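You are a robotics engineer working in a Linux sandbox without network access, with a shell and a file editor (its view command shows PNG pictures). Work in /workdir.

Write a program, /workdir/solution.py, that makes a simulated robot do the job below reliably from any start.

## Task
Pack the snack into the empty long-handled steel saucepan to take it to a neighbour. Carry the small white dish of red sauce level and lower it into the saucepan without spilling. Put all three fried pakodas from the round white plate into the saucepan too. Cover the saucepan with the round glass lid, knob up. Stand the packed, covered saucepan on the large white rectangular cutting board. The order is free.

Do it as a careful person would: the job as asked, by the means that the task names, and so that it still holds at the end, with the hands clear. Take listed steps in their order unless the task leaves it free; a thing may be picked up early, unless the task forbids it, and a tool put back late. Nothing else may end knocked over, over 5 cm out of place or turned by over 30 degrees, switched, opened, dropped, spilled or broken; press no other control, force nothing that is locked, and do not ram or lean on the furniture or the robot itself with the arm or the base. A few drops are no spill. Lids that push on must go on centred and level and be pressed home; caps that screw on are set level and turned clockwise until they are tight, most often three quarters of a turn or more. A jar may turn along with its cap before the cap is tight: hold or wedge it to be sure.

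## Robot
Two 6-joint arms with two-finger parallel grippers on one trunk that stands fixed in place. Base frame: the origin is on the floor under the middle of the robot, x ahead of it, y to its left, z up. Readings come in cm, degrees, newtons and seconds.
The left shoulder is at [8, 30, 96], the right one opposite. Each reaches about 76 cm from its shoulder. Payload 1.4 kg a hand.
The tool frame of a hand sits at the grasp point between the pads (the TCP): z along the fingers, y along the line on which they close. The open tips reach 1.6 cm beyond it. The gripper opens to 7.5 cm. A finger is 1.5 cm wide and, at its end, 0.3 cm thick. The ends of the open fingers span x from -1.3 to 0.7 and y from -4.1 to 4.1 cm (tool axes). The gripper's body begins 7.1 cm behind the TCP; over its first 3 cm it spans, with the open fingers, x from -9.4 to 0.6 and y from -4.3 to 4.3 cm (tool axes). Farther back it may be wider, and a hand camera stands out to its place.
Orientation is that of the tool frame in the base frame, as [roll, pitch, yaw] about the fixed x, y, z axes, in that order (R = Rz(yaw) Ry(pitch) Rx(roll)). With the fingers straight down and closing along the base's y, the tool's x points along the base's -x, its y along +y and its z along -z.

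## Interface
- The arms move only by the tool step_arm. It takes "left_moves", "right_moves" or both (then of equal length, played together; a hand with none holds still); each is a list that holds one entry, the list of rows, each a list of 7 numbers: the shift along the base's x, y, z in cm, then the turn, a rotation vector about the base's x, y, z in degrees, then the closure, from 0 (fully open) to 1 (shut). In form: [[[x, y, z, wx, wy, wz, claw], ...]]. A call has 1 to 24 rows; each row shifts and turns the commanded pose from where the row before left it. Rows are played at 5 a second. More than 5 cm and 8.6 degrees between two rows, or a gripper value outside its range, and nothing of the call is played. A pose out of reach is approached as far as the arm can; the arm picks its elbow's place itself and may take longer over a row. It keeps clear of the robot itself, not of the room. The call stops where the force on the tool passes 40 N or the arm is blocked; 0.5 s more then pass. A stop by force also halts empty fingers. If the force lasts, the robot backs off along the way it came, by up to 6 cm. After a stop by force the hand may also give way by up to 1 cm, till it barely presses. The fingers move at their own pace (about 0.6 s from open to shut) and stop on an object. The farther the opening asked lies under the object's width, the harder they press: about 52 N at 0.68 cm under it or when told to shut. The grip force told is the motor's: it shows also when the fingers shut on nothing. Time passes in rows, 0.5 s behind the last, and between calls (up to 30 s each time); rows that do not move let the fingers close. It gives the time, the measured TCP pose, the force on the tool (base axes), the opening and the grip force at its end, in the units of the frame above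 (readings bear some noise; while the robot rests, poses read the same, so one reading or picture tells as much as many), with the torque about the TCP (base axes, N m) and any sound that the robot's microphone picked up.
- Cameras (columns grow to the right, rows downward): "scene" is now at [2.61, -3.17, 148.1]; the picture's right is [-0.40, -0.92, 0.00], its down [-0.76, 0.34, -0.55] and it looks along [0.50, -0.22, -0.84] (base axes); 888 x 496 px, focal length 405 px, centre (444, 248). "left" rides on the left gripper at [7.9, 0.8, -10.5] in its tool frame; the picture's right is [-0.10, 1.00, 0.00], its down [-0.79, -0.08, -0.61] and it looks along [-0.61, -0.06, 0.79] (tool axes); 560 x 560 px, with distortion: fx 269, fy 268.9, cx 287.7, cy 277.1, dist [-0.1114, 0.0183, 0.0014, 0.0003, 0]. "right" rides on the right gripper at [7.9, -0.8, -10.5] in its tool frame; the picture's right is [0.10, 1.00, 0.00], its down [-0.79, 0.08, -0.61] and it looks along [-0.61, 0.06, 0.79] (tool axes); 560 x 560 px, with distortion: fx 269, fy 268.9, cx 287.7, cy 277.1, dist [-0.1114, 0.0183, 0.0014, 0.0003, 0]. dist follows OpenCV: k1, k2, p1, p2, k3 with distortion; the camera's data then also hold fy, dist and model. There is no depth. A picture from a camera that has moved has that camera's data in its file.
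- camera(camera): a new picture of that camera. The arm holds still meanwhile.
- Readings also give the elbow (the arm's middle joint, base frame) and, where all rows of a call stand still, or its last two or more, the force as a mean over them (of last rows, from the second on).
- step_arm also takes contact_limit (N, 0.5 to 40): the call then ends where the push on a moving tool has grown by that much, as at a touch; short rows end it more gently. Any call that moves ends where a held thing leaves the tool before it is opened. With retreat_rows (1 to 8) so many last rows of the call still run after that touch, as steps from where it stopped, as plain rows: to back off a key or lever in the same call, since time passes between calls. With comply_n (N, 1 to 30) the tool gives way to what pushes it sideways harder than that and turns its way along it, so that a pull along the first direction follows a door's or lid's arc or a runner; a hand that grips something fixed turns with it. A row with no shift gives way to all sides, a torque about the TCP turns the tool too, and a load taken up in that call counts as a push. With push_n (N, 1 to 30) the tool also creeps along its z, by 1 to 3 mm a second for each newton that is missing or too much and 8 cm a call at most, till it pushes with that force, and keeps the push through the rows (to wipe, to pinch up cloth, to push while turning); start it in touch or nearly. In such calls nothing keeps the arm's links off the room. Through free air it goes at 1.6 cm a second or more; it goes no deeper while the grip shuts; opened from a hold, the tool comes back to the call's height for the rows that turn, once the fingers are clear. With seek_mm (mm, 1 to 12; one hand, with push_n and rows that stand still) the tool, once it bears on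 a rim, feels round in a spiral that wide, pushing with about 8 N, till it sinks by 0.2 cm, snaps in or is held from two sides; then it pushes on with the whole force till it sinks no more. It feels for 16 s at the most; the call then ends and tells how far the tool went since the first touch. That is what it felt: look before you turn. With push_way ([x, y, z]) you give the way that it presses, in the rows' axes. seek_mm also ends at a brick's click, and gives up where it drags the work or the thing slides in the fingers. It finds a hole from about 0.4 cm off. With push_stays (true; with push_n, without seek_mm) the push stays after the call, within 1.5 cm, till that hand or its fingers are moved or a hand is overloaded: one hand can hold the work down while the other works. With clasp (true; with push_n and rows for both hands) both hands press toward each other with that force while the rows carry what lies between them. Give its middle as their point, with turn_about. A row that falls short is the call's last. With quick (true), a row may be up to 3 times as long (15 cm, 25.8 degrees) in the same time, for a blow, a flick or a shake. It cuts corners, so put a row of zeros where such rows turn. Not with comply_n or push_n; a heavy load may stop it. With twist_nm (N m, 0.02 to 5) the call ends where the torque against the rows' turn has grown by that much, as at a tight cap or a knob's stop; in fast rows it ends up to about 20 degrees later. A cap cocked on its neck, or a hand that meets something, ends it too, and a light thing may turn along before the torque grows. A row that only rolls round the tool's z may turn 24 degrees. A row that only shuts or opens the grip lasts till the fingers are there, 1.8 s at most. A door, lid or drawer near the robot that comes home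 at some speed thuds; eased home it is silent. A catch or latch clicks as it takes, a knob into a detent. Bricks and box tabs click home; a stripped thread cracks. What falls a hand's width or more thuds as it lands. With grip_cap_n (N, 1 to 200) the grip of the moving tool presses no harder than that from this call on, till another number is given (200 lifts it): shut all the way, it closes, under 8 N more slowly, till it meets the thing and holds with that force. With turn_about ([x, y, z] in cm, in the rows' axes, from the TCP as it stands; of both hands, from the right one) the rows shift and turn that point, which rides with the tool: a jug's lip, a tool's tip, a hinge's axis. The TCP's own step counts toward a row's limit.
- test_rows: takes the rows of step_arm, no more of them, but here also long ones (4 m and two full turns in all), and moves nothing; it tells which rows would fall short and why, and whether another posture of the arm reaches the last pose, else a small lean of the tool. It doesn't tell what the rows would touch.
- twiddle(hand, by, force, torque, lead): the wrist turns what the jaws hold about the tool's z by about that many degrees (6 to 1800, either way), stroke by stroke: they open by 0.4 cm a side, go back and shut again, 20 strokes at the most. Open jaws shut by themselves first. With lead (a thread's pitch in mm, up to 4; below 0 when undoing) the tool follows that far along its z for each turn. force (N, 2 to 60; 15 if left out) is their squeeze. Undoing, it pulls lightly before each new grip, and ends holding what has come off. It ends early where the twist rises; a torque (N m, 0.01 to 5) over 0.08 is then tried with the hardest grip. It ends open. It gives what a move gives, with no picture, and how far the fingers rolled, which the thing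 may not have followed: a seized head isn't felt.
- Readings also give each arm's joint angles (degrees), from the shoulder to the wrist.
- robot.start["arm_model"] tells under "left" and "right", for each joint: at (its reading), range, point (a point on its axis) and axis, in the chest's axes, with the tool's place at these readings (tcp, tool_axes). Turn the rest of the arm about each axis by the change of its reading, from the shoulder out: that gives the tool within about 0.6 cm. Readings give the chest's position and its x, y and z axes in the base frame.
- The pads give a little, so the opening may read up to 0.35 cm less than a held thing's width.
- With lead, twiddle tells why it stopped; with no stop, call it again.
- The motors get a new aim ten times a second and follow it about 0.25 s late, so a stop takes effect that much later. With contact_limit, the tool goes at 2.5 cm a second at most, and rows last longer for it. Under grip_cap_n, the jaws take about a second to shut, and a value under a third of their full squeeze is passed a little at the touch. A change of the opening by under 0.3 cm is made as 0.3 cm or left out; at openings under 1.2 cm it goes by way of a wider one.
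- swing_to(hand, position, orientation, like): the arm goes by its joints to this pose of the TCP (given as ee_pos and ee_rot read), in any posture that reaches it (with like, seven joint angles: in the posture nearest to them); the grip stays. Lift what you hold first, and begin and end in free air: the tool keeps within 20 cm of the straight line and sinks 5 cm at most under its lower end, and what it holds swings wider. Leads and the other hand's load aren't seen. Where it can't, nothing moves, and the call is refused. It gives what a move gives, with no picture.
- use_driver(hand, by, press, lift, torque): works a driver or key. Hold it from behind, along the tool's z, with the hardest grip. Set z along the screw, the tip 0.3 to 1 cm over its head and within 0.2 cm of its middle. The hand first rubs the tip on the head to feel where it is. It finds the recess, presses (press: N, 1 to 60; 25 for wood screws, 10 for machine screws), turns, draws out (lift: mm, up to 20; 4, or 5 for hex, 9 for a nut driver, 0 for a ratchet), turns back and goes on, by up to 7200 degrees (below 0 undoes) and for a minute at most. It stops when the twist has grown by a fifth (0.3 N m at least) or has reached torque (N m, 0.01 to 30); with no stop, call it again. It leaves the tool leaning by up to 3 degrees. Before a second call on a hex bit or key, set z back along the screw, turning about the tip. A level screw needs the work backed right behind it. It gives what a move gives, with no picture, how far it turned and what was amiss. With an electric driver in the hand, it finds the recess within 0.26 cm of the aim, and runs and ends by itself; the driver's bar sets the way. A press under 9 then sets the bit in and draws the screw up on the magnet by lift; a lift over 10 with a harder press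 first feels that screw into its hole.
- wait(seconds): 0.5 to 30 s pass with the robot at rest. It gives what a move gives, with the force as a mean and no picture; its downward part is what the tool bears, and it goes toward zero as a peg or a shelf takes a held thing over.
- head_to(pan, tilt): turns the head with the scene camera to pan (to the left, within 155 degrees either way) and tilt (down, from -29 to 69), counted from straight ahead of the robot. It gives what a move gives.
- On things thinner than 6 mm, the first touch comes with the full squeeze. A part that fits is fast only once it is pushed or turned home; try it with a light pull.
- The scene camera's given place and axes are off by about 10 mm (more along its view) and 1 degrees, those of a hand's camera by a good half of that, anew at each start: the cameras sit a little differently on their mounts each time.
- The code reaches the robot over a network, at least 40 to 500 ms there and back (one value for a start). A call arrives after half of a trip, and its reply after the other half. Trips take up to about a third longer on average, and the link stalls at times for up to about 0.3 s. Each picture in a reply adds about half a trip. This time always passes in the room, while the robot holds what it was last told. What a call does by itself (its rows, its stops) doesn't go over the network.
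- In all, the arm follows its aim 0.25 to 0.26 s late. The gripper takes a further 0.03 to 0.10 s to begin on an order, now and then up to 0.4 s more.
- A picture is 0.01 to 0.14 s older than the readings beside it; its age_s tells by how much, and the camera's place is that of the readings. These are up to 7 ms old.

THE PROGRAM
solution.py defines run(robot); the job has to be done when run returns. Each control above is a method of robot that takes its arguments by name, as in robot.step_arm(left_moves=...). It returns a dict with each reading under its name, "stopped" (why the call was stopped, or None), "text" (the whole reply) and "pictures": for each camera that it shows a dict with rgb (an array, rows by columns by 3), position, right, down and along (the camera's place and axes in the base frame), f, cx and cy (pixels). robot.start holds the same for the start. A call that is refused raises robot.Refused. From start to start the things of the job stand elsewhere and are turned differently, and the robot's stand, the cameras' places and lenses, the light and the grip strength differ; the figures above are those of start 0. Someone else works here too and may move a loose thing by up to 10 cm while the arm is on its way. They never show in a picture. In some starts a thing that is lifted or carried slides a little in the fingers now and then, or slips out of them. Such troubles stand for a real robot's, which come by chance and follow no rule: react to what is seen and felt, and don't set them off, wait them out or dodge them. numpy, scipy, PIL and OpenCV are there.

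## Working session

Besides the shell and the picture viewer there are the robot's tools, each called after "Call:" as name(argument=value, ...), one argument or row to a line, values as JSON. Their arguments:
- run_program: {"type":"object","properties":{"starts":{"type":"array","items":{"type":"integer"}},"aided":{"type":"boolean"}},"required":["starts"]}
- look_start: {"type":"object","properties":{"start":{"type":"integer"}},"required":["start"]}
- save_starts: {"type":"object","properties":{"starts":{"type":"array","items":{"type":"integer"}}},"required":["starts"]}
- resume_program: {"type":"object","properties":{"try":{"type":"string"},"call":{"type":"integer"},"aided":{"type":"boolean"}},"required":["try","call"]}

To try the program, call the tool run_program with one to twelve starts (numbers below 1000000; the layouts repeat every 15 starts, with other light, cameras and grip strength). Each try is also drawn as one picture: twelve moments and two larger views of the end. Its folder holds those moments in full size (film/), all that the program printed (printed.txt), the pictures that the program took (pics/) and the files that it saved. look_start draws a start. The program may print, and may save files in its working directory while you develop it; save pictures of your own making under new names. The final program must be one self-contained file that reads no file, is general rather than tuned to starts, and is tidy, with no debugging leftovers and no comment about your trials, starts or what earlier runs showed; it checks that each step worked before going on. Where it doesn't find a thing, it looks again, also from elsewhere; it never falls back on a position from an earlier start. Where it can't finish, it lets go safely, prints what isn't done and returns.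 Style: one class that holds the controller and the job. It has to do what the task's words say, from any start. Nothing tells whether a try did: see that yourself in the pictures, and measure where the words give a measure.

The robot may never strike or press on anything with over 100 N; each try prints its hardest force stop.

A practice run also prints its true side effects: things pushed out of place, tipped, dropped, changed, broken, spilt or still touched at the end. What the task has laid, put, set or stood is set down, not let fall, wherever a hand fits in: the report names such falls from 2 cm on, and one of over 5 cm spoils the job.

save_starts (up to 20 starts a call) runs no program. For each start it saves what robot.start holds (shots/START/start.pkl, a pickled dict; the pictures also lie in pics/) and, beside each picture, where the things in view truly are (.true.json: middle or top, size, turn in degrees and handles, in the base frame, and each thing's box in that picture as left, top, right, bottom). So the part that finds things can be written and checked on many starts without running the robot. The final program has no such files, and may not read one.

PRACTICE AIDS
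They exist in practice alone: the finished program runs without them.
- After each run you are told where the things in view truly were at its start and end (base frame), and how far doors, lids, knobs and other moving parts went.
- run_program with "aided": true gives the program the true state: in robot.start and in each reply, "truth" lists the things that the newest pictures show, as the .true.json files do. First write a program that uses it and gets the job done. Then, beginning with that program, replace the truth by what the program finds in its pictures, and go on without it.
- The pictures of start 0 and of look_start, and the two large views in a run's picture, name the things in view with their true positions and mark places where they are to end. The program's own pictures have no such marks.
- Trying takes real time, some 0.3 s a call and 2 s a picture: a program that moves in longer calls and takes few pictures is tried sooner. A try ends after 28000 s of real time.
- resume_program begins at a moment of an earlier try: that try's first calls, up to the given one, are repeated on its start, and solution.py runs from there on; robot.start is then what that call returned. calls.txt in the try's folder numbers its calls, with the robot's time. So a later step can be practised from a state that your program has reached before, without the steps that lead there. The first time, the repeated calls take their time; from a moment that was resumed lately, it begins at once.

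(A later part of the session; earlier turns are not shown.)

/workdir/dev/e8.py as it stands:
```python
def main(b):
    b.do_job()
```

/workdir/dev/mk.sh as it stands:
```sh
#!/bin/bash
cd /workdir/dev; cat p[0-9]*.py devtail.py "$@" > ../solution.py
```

```bash
cd /workdir/dev; cat p4_look.py; cat devtail.py; cat sim.py; cat sum.sh
```

```text
    # ------------------------------------------------------------------------ looking round

    def prepare(self):
        """Raise the hands, fit each hand camera's mount against the bright wall, and clear the view."""
        starts = {hand: self.pose(hand)[0] for hand in HANDS}
        self.move_both({hand: (at_height(start, self.counter + 16), leaning(self.radial(hand, start), 25 * DEG))
                        for hand, start in starts.items()})
        waiting = HANDS
        for azimuth, tilt in ((0, 105), (0, 120), (25, 110), (-15, 95)):
            self.move_both({hand: (np.array([40.0, SIDE[hand] * 32.0, self.counter + 32]),
                                   leaning(SIDE[hand] * azimuth * DEG, tilt * DEG)) for hand in waiting})
            waiting = [hand for hand in waiting if not self.calibrate_mount(hand)]
            if not waiting:
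                break
        for gap in (4.5, 2.5, 0.4):
            self.claw = dict.fromkeys(HANDS, 1 - gap / 7.5)
            self.play({hand: [STILL] * 3 for hand in HANDS})
            for hand in HANDS:
                self.mount[hand].masks[self.gap(hand)] = gripper_outline(self.picture(hand))[0]
        self.claw = dict.fromkeys(HANDS, 0.0)
        self.move_both({hand: self.park_pose(hand) for hand in HANDS})

    def survey(self):
        """Find everything with the head camera, turning the head where something doesn't show."""
        missing = ["board", "plate", "pan", "dish", "lid"]
        as_before = 0.15 * self.known("pan") * (np.abs(wrap(degrees(0, 359, 1) - self.handle)) < 25 * DEG)
        for pan, tilt in ((-8, 52), (-20, 47), (10, 56), (-35, 55)):
            if (pan, tilt) != self.head:
                self.head, self.reading = (pan, tilt), self.robot.head_to(pan=pan, tilt=tilt)
            view = self.picture("scene")
            for name in list(missing):
                if self.shut_in(name) or self.sight_anywhere(view, name):
                    missing.remove(name)
                    if name == "pan" and not self.shut_in(name):
                        self.note_handle(view, as_before)
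                    if name == "plate":
                        plate_view = view
            if not missing:
                self.see_loose(plate_view)
                return view
        raise Setback("nowhere in view: " + ", ".join(missing))

    def sight_anywhere(self, view, name):
        """Look for a thing near its last place, then all over the counter, then on the saucepan."""
        if self.known(name) and self.sight(view, name) is not None:
            return True
        last = self.base[name]
        for self.base[name] in (0.0, self.base["pan"] + LID_ON_PAN)[:1 + (name == "lid")]:
            if self.sight(view, name, np.array([52.0, -10.0]), 60) is not None:
                return True
        self.base[name] = last
        return False

    def shut_in(self, name):
        """Whether the saucepan's wall or its lid hides a thing from the head."""
        if name == "dish":
            return self.known(name) and self.in_pan(self.rim(name))
        return name == "pan" and self.covered

    def note_handle(self, view, earlier):
        """Take the handle to point where a picture and earlier scores together say."""
        self.handle = wrap((handle_scores(view, self.rim("pan")) + earlier).argmax() * DEG)

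    def look(self, hand, points, rots):
        """Take a picture from where the hand camera sees points best, with the tool turned much
        like one of the given orientations."""
        mount, middle = self.mount[hand], points.mean(axis=0)
        which, untilt, swing, rise, distance = grid(np.arange(len(rots)), degrees(0, 30, 10), degrees(-20, 20, 20),
                                                    degrees(25, 85, 10), [15, 19, 23, 28, 34])
        rots = turn(untilt[:, None] * heading(bearing(rots[which, :, 2]) + np.pi / 2)) @ rots[which]
        axes = mount.axes @ np.swapaxes(rots, 1, 2)
        eyes = middle + distance[:, None] * (np.outer(np.sin(rise), UP)
                                             - np.cos(rise)[:, None] * heading(bearing(axes[:, 2]) + swing))
        positions = eyes - rots @ mount.position
        liking = (12 * self.in_view(mount.view, eyes, axes, points).mean(axis=1) - 0.06 * distance - 1.5 * untilt
                  + 2.5 * np.minimum(rise, 55 * DEG) - 0.3 * length(turn_between(self.pose(hand)[1], rots)))
        scores = self.rate(hand, [(positions, rots)], liking, self.body(hand, 7.5), self.obstacles(), 3.0, 1.0)
        if np.isinf(scores.max()):
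            raise Setback(f"the {hand} hand has no place to look from")
        self.travel(hand, positions[scores.argmax()], rots[scores.argmax()])
        return self.picture(hand)

    def look_at(self, hand, name, rot=None, roll=0.0):
        """Find a thing with a hand camera, from other sides too if need be; gives the picture."""
        for swing in (0, 25 * DEG, -25 * DEG):
            middle = self.place_of(name)
            facing = leaning(self.radial(hand, middle) + swing, 40 * DEG, roll) if rot is None or swing else rot
            view = self.look(hand, middle + circle(3.0 if name == "pakoda" else RIMS[name][0] + 1.5, 16), facing[None])
            place = self.sight_all(view, name)
            if place is not None and name == "pan" and flat(place - middle) > 3.5:
                break
            if place is not None:
                return view
        raise Setback(f"the {name} isn't where it was")

    def calibrate(self):
        """Learn the offsets of each arm's joints from views of the same things in unlike postures."""
        scores = 0
        for hand, nearest in (("left", "plate"), ("right", "lid")):
            for name, roll in ((nearest, -60), (nearest, 60), ("pan", 0)):
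                view = self.look_at(hand, name, roll=SIDE[hand] * roll * DEG)
                scores = scores + handle_scores(view, self.rim("pan"))
            self.park(hand)
        self.note_handle(self.survey(), scores)

    def look_into_pan(self, hand):
        """Find the saucepan and the pakodas in it."""
        floor = at_height(self.rim("pan"), self.pan_floor + PAKODA_MIDDLE)
        points = np.vstack([floor + circle(6.0, 20), floor + circle(3.0, 8), self.rim("pan") + circle(9.5, 10)])
        view = self.look(hand, points, leaning(self.radial(hand, floor), 30 * DEG, degrees(-100, 100, 25)))
        if self.sight(view, "pan") is None or flat(self.rim("pan") - floor) > 2.5:
            raise Setback("the saucepan isn't where it was")
        self.packed = self.see_pakodas(view, self.packed, self.pakoda_level(self.rim("pan")), 6.8)
        return view

    def check_place(self, hand, name):
        """Where a thing is now, by the hand camera or else by the head; None if neither shows it.
        At the lid's knob the hand camera sits too low to tell. The head is the coarser one, so
        only a clear move counts."""
        was = self.place_of(name)
        if "lid" not in (name, self.held and self.held.name):
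            place = self.find(self.picture(hand), name)
            if place is not None or name == "pakoda":
                return place
        before = self.state.copy(), self.cov.copy(), dict(self.base), dict(self.tilt)
        place = self.find(self.picture("scene"), name)
        if place is not None and flat(place - was) < (3.0 if self.covered and name == "lid" else 1.5):
            (self.state, self.cov, self.base, self.tilt), place = before, was
        return place


import pickle,builtins,traceback,time,copy,zlib
np.set_printoptions(precision=2,suppress=True,linewidth=200)
_out=open('out.txt','w')
def print(*a): builtins.print(*a,file=_out,flush=True)
NAMES={'pan':'saucepan','dish':'dip dish','plate':'side plate','lid':'saucepan lid','board':'plastic board','pakoda':'pakoda'}
class Spy:
    def __init__(s,robot):
        s.robot=robot;s.start=robot.start;s.Refused=robot.Refused;s.log=[];s.moves=[];s.wall=[];s.last=robot.start;s.tag='';s.truth={};s.calls=0;s.owner=None;s.note(robot.start)
    def note(s,r):
        fresh={}
        for t in r.get('truth') or []: fresh.setdefault(t['name'],[]).append(t)
        s.truth.update(fresh);s.fresh=fresh
    def __getattr__(s,name):
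        def call(**kw):
            t0=time.time();r=getattr(s.robot,name)(**kw);s.calls+=1;s.note(r);s.wall.append((name,time.time()-t0,r.get('time_s')))
            if name=='camera':
                c=kw['camera'];o=s.owner
                tag='/'.join(f.name for f in traceback.extract_stack()[:-1] if hasattr(SnackPacker,f.name) and f.name not in('picture','do_job','look','attempt'))
                tag='/'.join(dict.fromkeys(tag.split('/')))
                s.log.append(dict(tag=tag,call=s.calls,cam=c,pic=r['pictures'][c],read={k:v for k,v in s.last.items() if k not in('pictures','truth')},truth=r.get('truth'),state=o.state.copy(),cov=o.cov.copy(),base=dict(o.base),
                    extra=copy.deepcopy({k:v for k,v in vars(o).items() if k not in('robot','spy','arm','mount','reading','state','cov','base')})))
                print(f'  pic {len(s.log)-1} [{s.calls} {s.last["time_s"]}s] {c} {tag}')
            elif 'time_s' in r:
                s.last=r;s.moves.append(dict(call=s.calls,name=name,kw=kw,read={k:v for k,v in r.items() if k!='pictures'}))
                for l in r['text'].split('\n'):
                    if 'reach' in l or 'sound' in l or 'hear' in l: print('   !',s.calls,l)
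                if r['stopped']: print('   STOP',s.calls,r['stopped'])
            return r
        return call
class Dev(SnackPacker):
    def __init__(s,robot):
        s.spy=Spy(robot);s.spy.owner=s;SnackPacker.__init__(s,s.spy)
    def say(s,h,t=''):
        r=s.reading;print(f'[{s.spy.calls} {r["time_s"]}s]',t,h,s.pose(h)[0],'gap',r[h+'_finger_gap'],'grip',r[h+'_grasp_force'],'F',r.get(h+'_mean force',r[h+'_contact_force']))
    def true(s,n,near=None):
        T=s.spy.truth.get(NAMES[n])
        if not T: return None
        t=min(T,key=lambda t:flat(np.array(t['centre'])-(near if near is not None else 0)));c=np.array(t['centre'])
        if n=='pan': c=c-8.3*heading(t['yaw']*DEG)
        return c,t
    def tell(s,n,est=None,t0=''):
        x=s.true(n,est)
        if x is None: print('     ',t0,n,'est',est);return
        c,t=x;print('     ',t0,n,'true',c,'yaw',t['yaw'],'tilt',t['tilt'],t['foot_top_z'],'' if NAMES[n] in s.spy.fresh else '(old)','' if est is None else f'err {(est-c)[:2]}')
    def sight(s,view,name,*a,**k):
        r=SnackPacker.sight(s,view,name,*a,**k)
        if r is None: s.tell(name,s.rim(name),'NOT SEEN')
        else: s.tell(name,r,'seen')
        return r
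    def see_pakodas(s,view,known,middle,radius):
        r=SnackPacker.see_pakodas(s,view,known,middle,radius)
        print('      pakodas',len(r),*[f'{p} err {(p-s.true("pakoda",p)[0])[:2] if s.true("pakoda",p) else ""}' for p in r])
        return r
    def move(s,h,p,R,**k):
        r=SnackPacker.move(s,h,p,R,**k);s.say(h,f'move short {r:.2f} rot {length(turn_between(s.pose(h)[1],R))/DEG:.1f}')
        if s.held: s.tell(s.held.name,None if s.held.name!='pakoda' else s.pose(h)[0])
        return r
    def set_gap(s,h,*a,**k):
        SnackPacker.set_gap(s,h,*a,**k);s.say(h,f'gap {a}')
    def take(s,h,n,*a,**k):
        print(f'== take {n} {h}');s.before_take(n);SnackPacker.take(s,h,n,*a,**k)
    def lift(s):
        h,n=s.held.hand,s.held.name
        if n!='pakoda': s.picture(h)
        SnackPacker.lift(s)
        if n!='pakoda': s.picture(h)
        if n=='pan': s.picture('scene')
    def sight_cover(s,view):
        r=SnackPacker.sight_cover(s,view);print('   COVER',r,'tilt',s.tilt["lid"]/DEG,'base',s.base['lid']-s.base['pan'],'off',s.rim('lid')-s.rim('pan'));s.tell('lid',s.rim('lid'));s.tell('pan',s.rim('pan'));return r
    def sight_dish(s,view):
        r=SnackPacker.sight_dish(s,view)
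        if s.tilt['dish'].any(): print('   LEAN',s.tilt['dish']/DEG);s.tell('dish',r)
        return r
    def before_take(s,n): pass
    def land(s,p,R):
        r=SnackPacker.land(s,p,R);s.say(s.held.hand,f'landed {r:.2f} {(s.pose(s.held.hand)[0]-p)}');s.tell(s.held.name);return r
    def let_go(s):
        n,h=s.held.name,s.held.hand;SnackPacker.let_go(s);s.tell(n,s.pose(h)[0] if n=='pakoda' else s.rim(n),'let go')
    def set_down(s,*a,**k):
        n=s.held.name;print(f'== set_down {n}',a[1:]);return SnackPacker.set_down(s,*a,**k)
    def save(s):
        for m in s.mount.values(): m.view=SimpleNamespace(**{k:v for k,v in vars(m.view).items() if k not in('fits','fit')})
        pickle.dump(dict(start=s.spy.start,log=s.spy.log,moves=s.spy.moves,wall=s.spy.wall,mount=s.mount,end={k:v for k,v in vars(s).items() if k not in('robot','spy')}),open('log.pkl','wb'))
def run(robot):
    b=Dev(robot);t=time.process_time()
    try: main(b)
    except Exception: print(traceback.format_exc());builtins.print('EXC')
    finally:
        print('END',b.reading['time_s'],'calls',b.spy.calls,'pics',len(b.spy.log),'cpu',time.process_time()-t);b.save()
# kinematic stand-in for the robot: checks the planning on all layouts
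exec(open('off.py').read())
import lay,time,traceback
START=pickle.load(open('../shots/0/start.pkl','rb'));MOUNT=V.load(10)['mount'];PIC=V.load(10)['log'][0]['pic']
class Kin:
    def __init__(s):
        s.start=START;s.r={k:v for k,v in START.items() if k!='pictures'};s.t=0;s.calls=0
    def step_arm(s,**kw):
        b=s.b;s.calls+=1
        for h in HANDS:
            if h+'_moves' not in kw: continue
            p,R=b.read_pose(h);q=b.joints(h);rows=np.array(kw[h+'_moves'][0])
            assert length(rows[:,:3]).max()<=5 and length(rows[:,3:6]).max()<=8.6
            for row in rows:
                p=p+row[:3];R=turn(row[3:6]*DEG)@R;q,miss=inverse(b.arm[h],p,R,q)
                if miss>.3: s.log.append(f'MISS{miss:.1f}')
                s.elbow=min(s.elbow,q[2]/DEG)
            p,R=forward(b.arm[h],q)[:2];J=np.zeros(7);J[JOINTS]=q/DEG;g=7.5*(1-rows[-1,6])
            s.r={**s.r,h+'_ee_pos':p,h+'_ee_rot':Rotation.from_matrix(R).as_euler('xyz',degrees=True),h+'_joint angles':J,h+'_finger_gap':g if g>0 else s.width,'stopped':None}
        s.t+=len(rows)*.2+.9
        return s.r
    def head_to(s,**k): return s.r
    class Refused(Exception): pass
class Sim(SnackPacker):
    def __init__(s,l,off=None):
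        r=Kin();SnackPacker.__init__(s,r);r.b=s;r.log=[];r.elbow=180;s.mount=MOUNT
        for h in HANDS:
            v=read_picture(PIC);v.hidden=cv2.dilate(MOUNT[h].masks[max(MOUNT[h].masks)],np.ones((15,15)))>0;MOUNT[h].view=v
            if off is not None: s.state[STATE[h]]=off
        for n in ('pan','dish','plate','lid','board'): s.state[STATE[n][:2]]=l[n];s.forget(n,.3)
        s.handle=l['handle']*DEG;s.loose=[s.pakoda_level(p) for p in l['pakodas']]
    def calibrate_mount(s,h): return True
    def prepare(s):
        s.move_both({h:(at_height(s.pose(h)[0],103),leaning(s.radial(h,s.pose(h)[0]),25*DEG)) for h in HANDS});s.move_both({h:s.park_pose(h) for h in HANDS})
    def survey(s): pass
    def see_loose(s,v): pass
    def calibrate(s): pass
    def picture(s,c): return None
    def find(s,v,n): return s.place_of(n)
    def sight(s,v,n,**k): return s.place_of(n)
    def sight_all(s,v,n): return s.place_of(n)
    def see_pakodas(s,v,known,*a): return known
    def land(s,p,R): s.move(s.held.hand,p,R);return 0
    def recover(s): raise RuntimeError('setback')
    def travel(s,h,p,R,*a):
        try: SnackPacker.travel(s,h,p,R,*a)
        except Setback:
            a,A=s.pose(h);print('TRAVEL',a,np.array(posture(s.arm[h],a,A))/[1,DEG,DEG,DEG],p,np.array(posture(s.arm[h],p,R))/[1,DEG,DEG,DEG],s.spare(h,a,A),s.spare(h,p,R),length(turn_between(A,R))/DEG,traceback.extract_stack()[-2].name);raise
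    def look(s,h,pts,rots):
        SnackPacker.look(s,h,pts,rots);p,R=s.pose(h);m=s.mount[h];e=p+R@m.position;d=e-pts.mean(0)
        if VERB: s.robot.log.append(f'(see {s.in_view(m.view,e,m.axes@R.T,pts).mean():.2f} el{np.degrees(np.arctan2(d[2],flat(d))):.0f} d{length(d):.0f})')
    def take(s,h,n,planner):
        s.robot.width={'dish':.3,'pan':.7,'lid':3.9,'pakoda':2.8}[n];SnackPacker.take(s,h,n,planner)
        g=s.held.grasp;R=g.rots[0];p=g.positions[0]
        if n=='pakoda': s.robot.log.append(f'\n   take th{np.degrees(np.arccos(-R[2,2])):.0f} close{wrap(2*bearing(R[:,1]))/2/DEG:.0f} ytilt{np.degrees(R[2,1]):.0f} z{p[2]:.1f} sp{s.spare(h,p,R):.1f}')
        if n!='pakoda': s.robot.log.append(f'\n   {n} th{np.degrees(np.arccos(-R[2,2])):.0f} sw{wrap(bearing(R[:,2])-s.radial(h,p))/DEG:.0f} sp{s.spare(h,p,R):.1f}')
    def set_down(s,planner,target=None):
        h,n=s.held.hand,s.held.name;pl=planner()
        if pl is not None and n!='pakoda':
            P=np.array([k[0] for k in pl.keys])[None];R=np.array([k[1] for k in pl.keys])[None];P,R=between(P,R,5)
            room=clearance(placed(hand_points(s.gap(h)+GRIPS[n].parting,s.mount[h],.6),P,R),s.obstacles('floors','counter',*s.parts(n))).min()
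            d=pl.spot-s.rim('pan');w=f'r{flat(d):.1f}@{wrap(bearing(d)-s.radial(h,s.rim("pan")))/DEG:.0f}' if target=='pan' else f'{pl.spot[:2].round(1)} d{s.distance("left" if target!="board" else h,pl.spot):.1f}'
            s.robot.log.append(f'-> {w} room{room:.1f} sp{s.spare(h,P,R).min():.1f} sc{pl.score:.1f}')
        SnackPacker.set_down(s,planner,target)
VERB='v' in sys.argv
LID={1:[44.5,-49.5]}
if __name__=='__main__':
  for k in eval(sys.argv[1]):
    l=lay.layout(k);b=Sim(l);t=time.time()
    try: b.do_job()
    except RuntimeError: pass
    except Exception: traceback.print_exc()
    print(k,f'd{flat(l["pan"]-[8,30]):.1f} hd{l["handle"]} T{b.robot.t:.0f} calls{b.robot.calls} elbow{b.robot.elbow:.0f} cpu{time.time()-t:.0f}',*b.robot.log)
#!/bin/bash
for d in /workdir/runs/$(printf %03d $1)_start*; do s=${d##*start}; echo "#$s $(grep -E '^END' $d/out.txt | cut -c1-50) | $(grep -E '^(The job|Not done)' $d/out.txt | cut -c1-60)"; grep -E "Setback|COVER|Error|STOP" $d/out.txt | sed 's/  */ /g; s/stopped in row//' | cut -c1-${2:-120} | uniq -c | sed 's/  */ /g' | head -${3:-9}; done
```

```bash
cd /workdir/dev; cat p1a_geom.py; timeout 500 python sim.py "[7,11,12]" 2>&1 | tail -50
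```

```text
"""Pack the sauce dish and the pakodas into the saucepan, stand it on the board and cover it.

Lengths are in cm and angles in radians unless a name or a comment says otherwise.
"""
from types import SimpleNamespace

import cv2
import numpy as np
from scipy.fft import fft2, ifft2, next_fast_len
from scipy.ndimage import gaussian_filter1d, map_coordinates, maximum_filter
from scipy.optimize import least_squares
from scipy.spatial.transform import Rotation

HANDS = ("left", "right")
SIDE = {"left": 1, "right": -1}
JOINTS = [0, 1, 3, 4, 5, 6]
UP = np.array([0.0, 0.0, 1.0])
DOWNWARD = np.diag([-1.0, 1.0, -1.0])
DEG = np.pi / 180

# Radius of each round thing's rim and the rim's height over its foot.
RIMS = {"pan": (8.92, 9.55), "dish": (4.27, 2.95), "plate": (9.96, 1.9), "lid": (9.0, 1.0), "board": (13.0, 1.1)}
DISH_INSIDE, DISH_BELLY, DISH_FOOT, SAUCE_RADIUS, SAUCE_DEPTH = 3.86, 3.1, 2.3, 3.57, 1.15
COUNTER_HEIGHT = 87.0
BOARD_SIZE = np.array([26.0, 38.0])
PAN_INSIDE, PAN_FLOOR, HANDLE_END = 8.0, 0.35, 25.5
# Distances along the handle from the middle of the saucepan, and its depth under the rim there.
HANDLE_PROFILE = (10, 14, 19, 25), (1.8, 1.1, 0.85, 0.1)
PLATE_FLOOR = 0.6
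PAKODA_RADIUS, PAKODA_MIDDLE = 1.7, 1.25
BATTER = 0.12
PAKODA_IN_HAND = np.array([-0.15, 0.0, 0.6])
PAKODAS = 3
# A pakoda held across its narrow side opens the jaws less than this; held otherwise it may pop out.
PAKODA_NARROW = 3.0
# The jaws close by at least this much when the flared rim of the saucepan slides down to their tips.
PAN_SLID = 0.14
KNOB_OVER_RIM, GLASS_RADIUS, LID_ON_PAN = 4.1, 7.9, 8.6
# A lid that misses its seat rides up on that side: by this many centimetres per radian of tilt.
MISS_PER_TILT = 9.7

# How a wall is pinched: its radius at the fingertips, their greatest depth under the rim, the depth
# at which the inner finger bears, and how far the rim stands out over the outer fingertip.
PINCHES = {"dish": SimpleNamespace(radius=3.9, depth=1.0, bearing=0.1, flare=0.18),
           "pan": SimpleNamespace(radius=8.1, depth=4.1, bearing=0.8, flare=0.58)}
# For each grip: the opening and the height of the approach, the squeeze (N), the openings at which
# the thing counts as held, how far the jaws open to let go, the way per row of a carry, the height
# of the first lift, how closely the loaded arm is steered, how far the thing may slide in the
# fingers, and the room it wants round it.
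GRIPS = {"dish": SimpleNamespace(gap=2.2, height=2.8, force=60, widths=(0.1, 0.9), parting=1.3, pace=1.3,
                                 hover=2.3, within=0.4, slide=1.7, room=1.0),
         "pan": SimpleNamespace(gap=4.0, height=5.7, force=60, widths=(0.4, 1.4), parting=2.6, pace=1.3,
                                hover=4.0, within=1.0, slide=3.4, room=2.5),
         "lid": SimpleNamespace(gap=7.0, height=3.0, force=60, widths=(3.3, 4.5), parting=2.8, pace=2.0,
                                hover=2.0, within=0.3, slide=2.0, room=1.0),
         "pakoda": SimpleNamespace(gap=5.4, height=3.5, force=3, widths=(1.9, 3.9), parting=0.8, pace=2.5,
                                   hover=2.5, within=0.4, slide=1.4)}
PACKING_DISTANCE = 48.0
MOST_SETBACKS = 16
# Words by which a stop tells that a load moved in the fingers, or that the arm stalled.
SHIFTED, STALLED = "left the tool", "blocked"
TURNS = np.arange(-120, 121, 8) * DEG
# The turn (degrees) by which a loaded arm may trail its command without care, and the share of
# its lead that the friction of the joints holds.
SAFE_LEAD, FRICTION_SHARE = 10.0, 0.3
STILL = np.zeros(6)

# Sections through a finger: tool z, tool x of its slanted edge, and its thickness.
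FINGER = np.array([[1.6, -0.9, 0.3], [0, -2.4, 0.65], [-1.8, -4.1, 1.3], [-2.8, -5.3, 1.7],
                   [-3.6, -6.6, 2.05], [-4.6, -9.4, 2.45], [-6.4, -9.4, 2.7]])
FINGERTIP, FINGER_LENGTH = np.array([0.7, 0.0, 1.6]), 8.7
# Corners of the left hand's fingers in the tool frame with the jaws shut, and the way each
# moves as they open: the two tips, the two outer heels and the end of the rack.
FINGER_CORNERS = np.array([[0.65, 0.17, 1.6], [0.65, -0.17, 1.6], [0.41, 2.53, -6.6],
                           [0.73, -2.39, -6.08], [0.64, -3.39, -6.36]])
FINGER_SIDES = np.array([1, -1, 1, -1, 1])

# Layout of the estimated state: joint offsets, the head camera's error, the counter's height,
# the places of the things, and the part of a hand's pose error that is new in every picture.
STATE = {"left": np.arange(0, 6), "right": np.arange(6, 12), "scene": np.arange(12, 18),
         "counter": np.arange(18, 19), "pan": np.arange(19, 21), "dish": np.arange(21, 23),
         "plate": np.arange(23, 25), "lid": np.arange(25, 27), "play": np.arange(27, 33),
         "board": np.arange(33, 36)}
STATE_SIZE = 36
PLAY = np.array([0.15, 0.15, 0.2, 0.5 * DEG, 0.5 * DEG, 0.3 * DEG])


class Setback(Exception):
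    """A step went wrong in a way that may be put right by looking again and repeating it."""


def needed(plan, name):
    if plan is None:
        raise Setback(f"there is no way to carry the {name} to its place")
    return plan


# ---------------------------------------------------------------------------- geometry

def grid(*ranges):
    return [part.ravel() for part in np.meshgrid(*ranges, indexing="ij")]


def degrees(first, last, step):
    return np.arange(first, last + step / 2, step) * DEG


def turn(vectors):
    """Rotation matrices of rotation vectors."""
    vectors = np.asarray(vectors, float)
    if vectors.ndim == 1:
        return cv2.Rodrigues(vectors)[0]
    return Rotation.from_rotvec(vectors.reshape(-1, 3)).as_matrix().reshape(vectors.shape + (3,))


def turns(axes, *angles):
    """Rotation matrices of turns about these axes, each carried along by the turns before it."""
    angles = np.stack(np.broadcast_arrays(*angles), -1)
    return Rotation.from_euler(axes, angles.reshape(-1, 3)).as_matrix().reshape(angles.shape + (3,))


def turn_between(start, end):
    """Rotation vectors, in base axes, that take orientations to others."""
    change = end @ np.swapaxes(start, -1, -2)
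    return Rotation.from_matrix(change.reshape(-1, 3, 3)).as_rotvec().reshape(change.shape[:-1])


def nearest_rotation(matrix):
    u, _, vt = np.linalg.svd(np.asarray(matrix, float))
    return u @ vt


def heading(angle):
    return np.stack([np.cos(angle), np.sin(angle), np.zeros(np.shape(angle))], -1)


def bearing(vector):
    return np.arctan2(vector[..., 1], vector[..., 0])


def wrap(angle):
    return (angle + np.pi) % (2 * np.pi) - np.pi


def flat(vector):
    return np.hypot(vector[..., 0], vector[..., 1])


def length(vector):
    return np.linalg.norm(vector, axis=-1)


def at_height(point, z):
    return np.array([point[0], point[1], z])


def placed(points, position, rot):
    """Points of a body at one pose or at many."""
    return position[..., None, :] + points @ np.swapaxes(rot, -1, -2)


def leaning(azimuth, tilt, roll=0.0):
    """Tool orientation: fingers down, rolled about the vertical, then leaned toward an azimuth."""
    return turns("ZYZ", azimuth, -tilt, roll) @ DOWNWARD


def carried(position, rot, start, end, angle):
    """The tool pose after what it holds has gone from one place to another, turning about the vertical."""
    spin = turns("ZYZ", angle, 0, 0)
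    return end + (spin @ (position - start)[..., None])[..., 0], spin @ rot


def between(positions, rots, steps):
    """Poses along paths that run straight from key pose to key pose."""
    if steps == 1 or positions.shape[1] == 1:
        return positions, rots
    shares = np.arange(steps)[:, None] / steps
    inner = positions[:, :-1, None] + shares * np.diff(positions, axis=1)[:, :, None]
    turned = turn(shares * turn_between(rots[:, :-1], rots[:, 1:])[:, :, None]) @ rots[:, :-1, None]
    return (np.hstack([inner.reshape(len(rots), -1, 3), positions[:, -1:]]),
            np.hstack([turned.reshape(len(rots), -1, 3, 3), rots[:, -1:]]))


def way_between(start, end):
    """The shift and the turn (degrees) from one pose to another."""
    return np.r_[end[0] - start[0], turn_between(start[1], end[1]) / DEG]


def straight_rows(way, pace):
    """Rows that add up to a shift and a turn, slower at both ends."""
    count = max(length(way[:3]) / pace, length(way[3:]) / min(3.5 * pace, 8.0))
    speeds = np.ones(1) if count < 0.7 else np.r_[0.4, np.ones(int(np.ceil(count - 0.8))), 0.4]
    return list(np.outer(speeds / speeds.sum(), way)) if count > 0.02 else []


def circle(radius, count=72):
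    return radius * heading(np.linspace(0, 2 * np.pi, count, endpoint=False))


def pinch_pose(name, rim, azimuth, side, tilt):
    """The tool pose that pinches the left (side 1) or right (-1) wall of a vessel, with the
    fingers flat on the wall and leaning toward an azimuth."""
    pinch = PINCHES[name]
    depth = np.minimum(pinch.depth, FINGER_LENGTH * np.cos(tilt) - 1.4)
    rise, width = depth - pinch.bearing, FINGERTIP[0] - FINGER[0, 1]
    front = np.minimum(rise / np.tan(tilt),
                       width * np.cos(tilt) + (rise - width * np.sin(tilt)) * np.tan(43 * DEG - tilt))
    ahead = np.asarray((rise * np.tan(tilt) - front) / 2)[..., None] * heading(azimuth)
    rot = turns("ZXY", azimuth, -side * np.arctan(pinch.flare / depth), -tilt) @ DOWNWARD
    tip = rim + pinch.radius * heading(azimuth + side * np.pi / 2) + ahead - np.multiply.outer(depth, UP)
    return tip - rot @ FINGERTIP, rot


# ---------------------------------------------------------------------------- arms

def read_arm(model, chest):
    axes = np.array(model["axis"], float)[JOINTS]
    axes /= length(axes)[:, None]
    points = np.array(model["point"])[JOINTS] + chest
    tcp, tool = np.array(model["tcp"]) + chest, nearest_rotation(np.array(model["tool_axes"]).T)
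    wrist = points[5] + axes[5] * ((points[4] - points[5]) @ axes[5])
    return SimpleNamespace(at=np.array(model["at"])[JOINTS] * DEG, limits=np.array(model["range"])[JOINTS] * DEG,
                           points=points, axes=axes, tcp=tcp, tool=tool, wrist=(tcp - wrist) @ tool,
                           links=length(np.diff([*points[1:4], wrist], axis=0)))


def forward(arm, joints):
    """Tool position, tool orientation, Jacobian and the joints' places at these joint angles."""
    rot, shift, axes, points = np.eye(3), np.zeros(3), [], []
    for axis, point, angle in zip(arm.axes, arm.points, joints - arm.at):
        axes.append(rot @ axis)
        points.append(rot @ point + shift)
        rot = rot @ turn(axis * angle)
        shift = points[-1] - rot @ point
    tcp = rot @ arm.tcp + shift
    return tcp, rot @ arm.tool, np.hstack([np.cross(axes, tcp - np.array(points)), axes]).T, points


def inverse(arm, position, rot, joints):
    """Joint angles nearest to a tool pose, and by how much they miss it."""
    scale = np.array([1, 1, 1, 20, 20, 20.0])
    for _ in range(40):
        tcp, tool, jacobian, _ = forward(arm, joints)
        miss = scale * np.r_[position - tcp, turn_between(tool, rot)]
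        if length(miss) < 0.01:
            break
        jacobian = jacobian * scale[:, None]
        step = np.linalg.solve(jacobian.T @ jacobian + np.eye(6), jacobian.T @ miss)
        moved = np.clip(joints + step * min(1, 0.5 / np.abs(step).max()), *arm.limits.T)
        if np.abs(moved - joints).max() < 1e-4:
            break
        joints = moved
    return joints, length(miss)


def posture(arm, position, rot):
    """For tool poses: the distance from shoulder to wrist, and the wrist's pitch, yaw and roll."""
    upper, fore, short = arm.links
    wrist = position - rot @ arm.wrist - arm.points[0]
    out = heading(bearing(wrist))
    along = rot[..., 2]
    lean = np.arctan2((along * out).sum(-1), -along[..., 2])
    shoulder = arm.points[1] - arm.points[0]
    ahead = flat(wrist) - flat(shoulder) - short * np.sin(lean)
    above = wrist[..., 2] - shoulder[2] + short * np.cos(lean)
    span = np.hypot(ahead, above)
    slope = np.arctan2(above, ahead) - np.arccos(np.clip((fore ** 2 + span ** 2 - upper ** 2) / (2 * fore * span), -1, 1))
    across = out * np.cos(lean)[..., None] + UP * np.sin(lean)[..., None]
    return (span, slope - lean, np.arcsin(np.clip(np.cross(out, along)[..., 2], -1, 1)),
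            np.arccos(np.clip(-(rot[..., 0] * across).sum(-1), -1, 1)))


def reach_to_spare(arm, offsets, position, rot):
    """How far tool poses lie inside the range in which the arm moves steadily, with the elbow
    well bent and the wrist off its stops; 5 degrees at the wrist count as a centimetre."""
    upper, fore, _ = arm.links
    span, pitch, yaw, roll = posture(arm, position, rot)
    known_span, known_pitch = posture(arm, arm.tcp, arm.tool)[:2]
    known_bend = np.arccos((known_span ** 2 - upper ** 2 - fore ** 2) / (2 * upper * fore))
    least_bend = max(known_bend - arm.at[2] + offsets[2] + 37 * DEG, 16 * DEG)
    longest = np.sqrt(upper ** 2 + fore ** 2 + 2 * upper * fore * np.cos(least_bend))
    pitch = pitch - known_pitch + arm.at[3] - offsets[3]
    wrist = np.min([arm.limits[3, 1] - np.abs(pitch), 75 * DEG - np.abs(yaw), arm.limits[5, 1] - 3 * DEG - roll], axis=0)
    return np.min([longest - span, span - 24, wrist / (5 * DEG) - 1], axis=0)


# ---------------------------------------------------------------------------- clearance

def spaced(first, last, spacing):
    return np.linspace(first, last, int(np.ceil(abs(last - first) / spacing)) + 1)


def hand_points(gap, mount, spacing):
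    """Points on the outside of the fingers, the gripper's body and its camera, in the tool frame."""
    points = []
    for z in np.r_[spaced(1.6, -4.6, spacing), -6.4]:
        edge, thick = (np.interp(-z, -FINGER[:, 0], FINGER[:, k]) for k in (1, 2))
        for x in spaced(FINGERTIP[0], edge, spacing):
            y = gap / 2 + (thick if z < -4.5 else np.interp(x, [edge, edge / 2], [min(thick, 0.6), thick]))
            points += [[x, y, z], [x, -y, z]]
    points += [[x, y, -7.1] for x in spaced(-9.4, 0.6, spacing) for y in (-4.3, 4.3)]
    points += [[x, y, z] for x, z in ((-9.4, -6.4), (0.6, -7.1), (-1.3, -16)) for y in spaced(-4.3, 4.3, spacing)]
    points += [[x, 0, -11.5] for x in spaced(-1, 7, spacing)]
    camera = np.stack(grid([-1.3, 0, 1.3], [-1.3, 1.3], [0, -1.3, -2.6]), 1) @ mount.axes + mount.position
    return np.vstack([points, camera])


def fingertip_rise(points, rots, margin):
    """How much higher than usual a hand must be at a pakoda to keep a margin over the floor."""
    return np.maximum(margin - PAKODA_MIDDLE - ((points - PAKODA_IN_HAND) @ rots[:, 2].T).min(axis=0), 0)


def thing_points(name, handle=0.0):
    """Points on the outside of a thing, from the middle of its rim or, for a pakoda, from its own."""
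    if name == "pakoda":
        return np.vstack([circle(PAKODA_RADIUS, 12), -PAKODA_MIDDLE * UP])
    radius, height = RIMS[name]
    points = np.vstack([circle(radius, 24), circle(DISH_FOOT if name == "dish" else 8.2, 24) - height * UP])
    if name == "dish":
        points = np.vstack([points, circle(DISH_BELLY, 24) - (height - PAKODA_MIDDLE) * UP, -height * UP])
    if name == "pan":
        points = np.vstack([points, np.outer(spaced(11, HANDLE_END, 2), heading(handle)) - 1.5 * UP])
    return points


def upright(middle, radius, top, hollow=-np.inf, end=None):
    """An obstacle that stands on the counter: a disc, a ring, or a bar from its middle to an end."""
    return SimpleNamespace(middle=middle[:2], radius=radius, top=top, hollow=hollow,
                           run=None if end is None else (end - middle)[:2])


def clearance(points, obstacles, enough=3.5):
    """The least distance of a body's points from the obstacles; negative where they overlap."""
    def radial(x, y):
        x, y = x - float(thing.middle[0]), y - float(thing.middle[1])
        if thing.run is not None:
            run_x, run_y = map(float, thing.run)
            share = np.clip((x * run_x + y * run_y) / (run_x ** 2 + run_y ** 2), 0, 1)
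            x, y = x - share * run_x, y - share * run_y
        return np.sqrt(x * x + y * y)

    x, y, z = np.moveaxis(points.reshape(-1, *points.shape[-2:]), 2, 0).astype(np.float32, order="C")
    middle_x, middle_y, lowest = x.mean(axis=1), y.mean(axis=1), z.min(axis=1)
    size = np.sqrt((x - middle_x[:, None]) ** 2 + (y - middle_y[:, None]) ** 2).max(axis=1)
    least = np.full(len(x), enough)
    for thing in obstacles:
        near = np.maximum(radial(middle_x, middle_y) - size - thing.radius, lowest - thing.top) < least
        if near.any():
            away, over = radial(x[near], y[near]), z[near] - float(thing.top)
            aside = np.maximum(thing.hollow - away, away - thing.radius)
            distance = np.sqrt(np.maximum(aside, 0) ** 2 + np.maximum(over, 0) ** 2) + np.minimum(np.maximum(aside, over), 0)
            least[near] = np.minimum(least[near], distance.min(axis=1))
    return least.reshape(points.shape[:-2])


The job is done.
7 d55.9 hd0.0 T276 calls116 elbow42 cpu25 
   pan th50 sw17 sp10.6 -> [44.5 -3. ] d49.2 room3.5 sp5.1 sc-1.0 
   take th4 close7 ytilt3 z89.5 sp3.4 
   take th4 close-12 ytilt-4 z89.5 sp3.1 
   take th10 close-5 ytilt-10 z89.8 sp2.8 
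   dish th45 sw-4 sp1.4 -> [51.5 16.3] d45.6 room2.7 sp10.8 sc0.0 
   dish th28 sw25 sp7.3 -> r3.1@75 room0.6 sp0.7 sc-0.4 
   pan th50 sw-17 sp10.7 -> [ 69.  -30.1] d61.0 room3.5 sp1.7 sc-0.4 
   lid th61 sw0 sp1.7 -> r0.0@0 room3.5 sp1.6 sc-0.0
The job is done.
11 d46.3 hd0.0 T269 calls116 elbow43 cpu22 
   pan th50 sw15 sp8.7 -> [47.  5.] d46.3 room3.5 sp9.4 sc-0.1 
   take th4 close-4 ytilt-4 z89.5 sp4.2 
   take th4 close7 ytilt4 z89.5 sp4.1 
   take th4 close12 ytilt-4 z89.5 sp2.1 
   dish th31 sw-2 sp1.6 -> [51.5 31.3] d43.5 room2.9 sp8.7 sc0.0 
   dish th28 sw25 sp8.4 -> r3.1@65 room0.4 sp3.8 sc-1.1 
   pan th50 sw4 sp12.2 -> [ 69.  -21.1] d61.6 room3.5 sp1.3 sc-0.9 
   lid th61 sw0 sp1.6 -> r0.0@-8 room3.5 sp1.5 sc-0.0
The job is done.
12 d53.0 hd-168.0 T275 calls116 elbow42 cpu22 
   pan th50 sw17 sp9.7 -> [44.7 -3. ] d49.4 room3.5 sp10.3 sc-1.1 
   take th4 close7 ytilt3 z89.5 sp3.4 
   take th4 close-12 ytilt-4 z89.5 sp3.1 
   take th10 close-5 ytilt-10 z89.8 sp2.8 
   dish th45 sw-4 sp1.4 -> [51.5 16.3] d45.6 room2.7 sp10.8 sc0.0 
   dish th28 sw25 sp7.3 -> r3.1@75 room0.6 sp0.6 sc-0.5 
   pan th50 sw17 sp10.7 -> [ 69.  -30.1] d61.0 room3.5 sp3.0 sc-0.5 
   lid th61 sw0 sp1.8 -> r0.0@0 room3.5 sp1.8 sc0.0
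```

```bash
cd /workdir/dev; ./mk.sh e8.py; python -c "import ast;ast.parse(open('../solution.py').read())"
```

```text
(no output)
```

Call:
run_program(
  starts=[26,41,56,47,54,57],
  aided=true,
)

```text
start 26: the program ran to its end; ended at 636 s after 298 calls; force stops 0; side effects: spilled 14 ml or g; dip dish was dropped, not set down; something was spilt; dip dish was let fall 8 cm into its place; picture: runs/025_start26/film.png
truly, at the start (base frame, cm): dip dish middle [62.0, 14.0, 88.5], turned -90.0 degrees; saucepan middle [55.3, 5.0, 91.9], turned 0.0 degrees; pakoda middle [49.0, 35.3, 88.9], turned -90.0 degrees; pakoda middle [49.0, 27.3, 88.8], turned -90.0 degrees; pakoda middle [55.5, 31.3, 88.9], turned -90.0 degrees; saucepan lid middle [48.5, -41.4, 89.9], turned 2.0 degrees; board top [72.0, -15.1, 88.1], turned -90.0 degrees; side plate middle [51.5, 31.3, 88.0], turned -90.0 degrees; top drawer middle [60.2, -7.0, 75.2], slid to 0.0 (shut 0.0, open 47.5); plastic board middle [72.0, -15.1, 87.5], turned -90.0 degrees
truly, at the end (base frame, cm): dip dish middle [56.1, 20.5, 89.8], turned 49.0 degrees; saucepan middle [53.4, 0.2, 91.9], turned -39.0 degrees; pakoda middle [45.4, 10.4, 88.6], turned -41.0 degrees; pakoda middle [48.9, 11.3, 88.7], turned -121.0 degrees; pakoda middle [51.4, 7.6, 88.7], turned -146.0 degrees; saucepan lid middle [48.5, -41.4, 89.9], turned 2.0 degrees; board top [72.0, -15.1, 88.1], turned -90.0 degrees; side plate middle [51.3, 31.2, 88.0], turned -94.0 degrees
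truly, parts that move: top drawer slides from 0 (shut) to 475 (open) mm: 0 at the start, 0 to 0 on the way, 0 at the end; kitchen scale tare button slides from 0 (shut) to 2 (open) mm: -0 at the start, -0 to -0 on the way, -0 at the end; second drawer slides from 0 (shut) to 475 (open) mm: 0 at the start, 0 to 0 on the way, 0 at the end; third drawer slides from 0 (shut) to 475 (open) mm: 0 at the start, 0 to 0 on the way, 0 at the end

start 41: the program ran to its end; ended at 594 s after 325 calls; force stops 0; side effects: none; picture: runs/025_start41/film.png
truly, at the start (base frame, cm): dip dish middle [62.0, 14.0, 88.5], turned -90.0 degrees; saucepan middle [55.3, 5.0, 91.9], turned 0.0 degrees; pakoda middle [49.0, 35.3, 88.9], turned -90.0 degrees; pakoda middle [49.0, 27.3, 88.8], turned -90.0 degrees; pakoda middle [55.5, 31.3, 88.9], turned -90.0 degrees; saucepan lid middle [48.5, -41.4, 89.9], turned 2.0 degrees; board top [72.0, -15.1, 88.1], turned -90.0 degrees; side plate middle [51.5, 31.3, 88.0], turned -90.0 degrees; top drawer middle [60.2, -7.0, 75.2], slid to 0.0 (shut 0.0, open 47.5); plastic board middle [72.0, -15.1, 87.5], turned -90.0 degrees
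truly, at the end (base frame, cm): dip dish middle [67.0, -23.7, 90.1], turned -172.0 degrees; saucepan middle [73.4, -29.0, 93.0], turned -66.0 degrees; pakoda middle [75.5, -19.0, 89.9], turned -64.0 degrees; pakoda middle [69.0, -17.3, 89.8], turned 100.0 degrees; pakoda middle [72.3, -20.6, 89.9], turned 11.0 degrees; saucepan lid middle [69.9, -21.3, 99.6], turned 18.0 degrees; board top [72.0, -15.1, 88.1], turned -90.0 degrees; side plate middle [51.4, 31.2, 88.0], turned -92.0 degrees
truly, parts that move: top drawer slides from 0 (shut) to 475 (open) mm: 0 at the start, 0 to 0 on the way, 0 at the end; kitchen scale tare button slides from 0 (shut) to 2 (open) mm: -0 at the start, -0 to -0 on the way, -0 at the end; second drawer slides from 0 (shut) to 475 (open) mm: 0 at the start, 0 to 0 on the way, 0 at the end

start 56: the program ran to its end; ended at 744 s after 321 calls; force stops 0; side effects: none; picture: runs/025_start56/film.png
truly, at the start (base frame, cm): dip dish middle [62.0, 14.0, 88.5], turned -90.0 degrees; saucepan middle [55.3, 5.0, 91.9], turned 0.0 degrees; pakoda middle [49.0, 35.3, 88.9], turned -90.0 degrees; pakoda middle [49.0, 27.3, 88.8], turned -90.0 degrees; pakoda middle [55.5, 31.3, 88.9], turned -90.0 degrees; saucepan lid middle [48.5, -41.4, 89.9], turned 2.0 degrees; board top [72.0, -15.1, 88.1], turned -90.0 degrees; side plate middle [51.5, 31.3, 88.0], turned -90.0 degrees; top drawer middle [60.2, -7.0, 75.2], slid to 0.0 (shut 0.0, open 47.5); plastic board middle [72.0, -15.1, 87.5], turned -90.0 degrees
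truly, at the end (base frame, cm): dip dish middle [72.9, -20.3, 90.1], turned -174.0 degrees; saucepan middle [73.0, -29.2, 93.0], turned -69.0 degrees; pakoda middle [64.8, -24.5, 89.9], turned -108.0 degrees; pakoda middle [64.0, -19.6, 89.8], turned 133.0 degrees; pakoda middle [67.7, -24.7, 89.8], turned 130.0 degrees; saucepan lid middle [70.0, -21.4, 99.7], turned 27.0 degrees; board top [72.0, -15.1, 88.1], turned -90.0 degrees; side plate middle [51.4, 31.3, 88.0], turned -92.0 degrees
truly, parts that move: top drawer slides from 0 (shut) to 475 (open) mm: 0 at the start, 0 to 0 on the way, 0 at the end; kitchen scale tare button slides from 0 (shut) to 2 (open) mm: -0 at the start, -0 to -0 on the way, -0 at the end; second drawer slides from 0 (shut) to 475 (open) mm: 0 at the start, 0 to 0 on the way, 0 at the end; third drawer slides from 0 (shut) to 475 (open) mm: 0 at the start, 0 to 0 on the way, 0 at the end

start 47: the program ran to its end; ended at 429 s after 242 calls; force stops 0; side effects: none; picture: runs/025_start47/film.png
truly, at the start (base frame, cm): dip dish middle [67.0, 9.0, 88.5], turned -90.0 degrees; saucepan middle [48.5, -5.3, 91.9], turned -101.0 degrees; pakoda middle [54.0, 30.3, 88.9], turned -90.0 degrees; pakoda middle [54.0, 22.3, 88.8], turned -90.0 degrees; pakoda middle [60.5, 26.3, 88.9], turned -90.0 degrees; saucepan lid middle [51.0, -45.1, 89.9], turned -86.0 degrees; board top [77.0, -20.1, 88.1], turned -90.0 degrees; side plate middle [56.5, 26.3, 88.0], turned -90.0 degrees; top drawer middle [65.2, -12.0, 75.2], slid to 0.0 (shut 0.0, open 47.5); plastic board middle [77.0, -20.1, 87.5], turned -90.0 degrees; second drawer middle [65.2, -12.0, 61.4], slid to 0.0 (shut 0.0, open 47.5)
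truly, at the end (base frame, cm): dip dish middle [71.9, -22.6, 90.1], turned -116.0 degrees; saucepan middle [73.8, -33.4, 93.0], turned -96.0 degrees; pakoda middle [69.0, -27.6, 89.9], turned 4.0 degrees; pakoda middle [71.6, -30.3, 89.8], turned -93.0 degrees; pakoda middle [74.7, -29.9, 89.8], turned -45.0 degrees; saucepan lid middle [74.6, -25.0, 99.6], turned -62.0 degrees; board top [77.0, -20.1, 88.1], turned -90.0 degrees
truly, parts that move: top drawer slides from 0 (shut) to 475 (open) mm: 0 at the start, 0 to 0 on the way, 0 at the end; second drawer slides from 0 (shut) to 475 (open) mm: 0 at the start, 0 to 0 on the way, 0 at the end; kitchen scale tare button slides from 0 (shut) to 2 (open) mm: -0 at the start, -0 to -0 on the way, -0 at the end

start 54: the program ran to its end; ended at 483 s after 259 calls; force stops 0; side effects: none; picture: runs/025_start54/film.png
truly, at the start (base frame, cm): dip dish middle [62.0, 4.0, 88.5], turned -90.0 degrees; saucepan middle [38.2, -8.6, 91.9], turned 178.0 degrees; pakoda middle [49.0, 25.3, 88.9], turned -90.0 degrees; pakoda middle [49.0, 17.3, 88.8], turned -90.0 degrees; pakoda middle [55.5, 21.3, 88.9], turned -90.0 degrees; saucepan lid middle [45.6, -34.1, 89.9], turned -104.0 degrees; board top [72.0, -25.1, 88.1], turned -90.0 degrees; side plate middle [51.5, 21.3, 88.0], turned -90.0 degrees; top drawer middle [60.2, -17.0, 75.2], slid to 0.0 (shut 0.0, open 47.5); plastic board middle [72.0, -25.1, 87.5], turned -90.0 degrees; second drawer middle [60.2, -17.0, 61.4], slid to 0.0 (shut 0.0, open 47.5)
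truly, at the end (base frame, cm): dip dish middle [72.5, -30.3, 90.1], turned -29.0 degrees; saucepan middle [64.4, -36.5, 93.0], turned -122.0 degrees; pakoda middle [67.2, -23.9, 89.9], turned -30.0 degrees; pakoda middle [66.8, -35.1, 89.8], turned -177.0 degrees; pakoda middle [71.3, -24.4, 89.8], turned -153.0 degrees; saucepan lid middle [68.9, -29.4, 99.6], turned -90.0 degrees; board top [72.0, -25.1, 88.1], turned -90.0 degrees
truly, parts that move: top drawer slides from 0 (shut) to 475 (open) mm: 0 at the start, 0 to 0 on the way, 0 at the end; second drawer slides from 0 (shut) to 475 (open) mm: 0 at the start, 0 to 0 on the way, 0 at the end; kitchen scale tare button slides from 0 (shut) to 2 (open) mm: -0 at the start, -0 to -0 on the way, -0 at the end

start 57: the program ran to its end; ended at 517 s after 268 calls; force stops 0; side effects: none; picture: runs/025_start57/film.png
truly, at the start (base frame, cm): dip dish middle [62.0, -1.0, 88.5], turned -90.0 degrees; saucepan middle [36.6, -10.0, 91.9], turned -168.0 degrees; pakoda middle [49.0, 20.3, 88.9], turned -90.0 degrees; pakoda middle [49.0, 12.3, 88.8], turned -90.0 degrees; pakoda middle [55.5, 16.3, 88.9], turned -90.0 degrees; saucepan lid middle [48.1, -43.3, 89.9], turned 175.0 degrees; board top [72.0, -30.1, 88.1], turned -90.0 degrees; side plate middle [51.5, 16.3, 88.0], turned -90.0 degrees; top drawer middle [60.2, -22.0, 75.2], slid to 0.0 (shut 0.0, open 47.5); second drawer middle [60.2, -22.0, 61.4], slid to 0.0 (shut 0.0, open 47.5); plastic board middle [72.0, -30.1, 87.5], turned -90.0 degrees
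truly, at the end (base frame, cm): dip dish middle [72.0, -29.4, 90.1], turned -153.0 degrees; saucepan middle [63.8, -36.9, 93.0], turned -124.0 degrees; pakoda middle [64.1, -33.8, 89.9], turned 27.0 degrees; pakoda middle [67.6, -33.9, 89.8], turned 72.0 degrees; pakoda middle [67.5, -24.5, 89.8], turned -60.0 degrees; saucepan lid middle [68.5, -30.1, 99.6], turned 175.0 degrees; board top [72.0, -30.1, 88.1], turned -90.0 degrees
truly, parts that move: top drawer slides from 0 (shut) to 475 (open) mm: 0 at the start, 0 to 0 on the way, 0 at the end; second drawer slides from 0 (shut) to 475 (open) mm: 0 at the start, 0 to 0 on the way, 0 at the end; kitchen scale tare button slides from 0 (shut) to 2 (open) mm: -0 at the start, -0 to -0 on the way, -0 at the end
```

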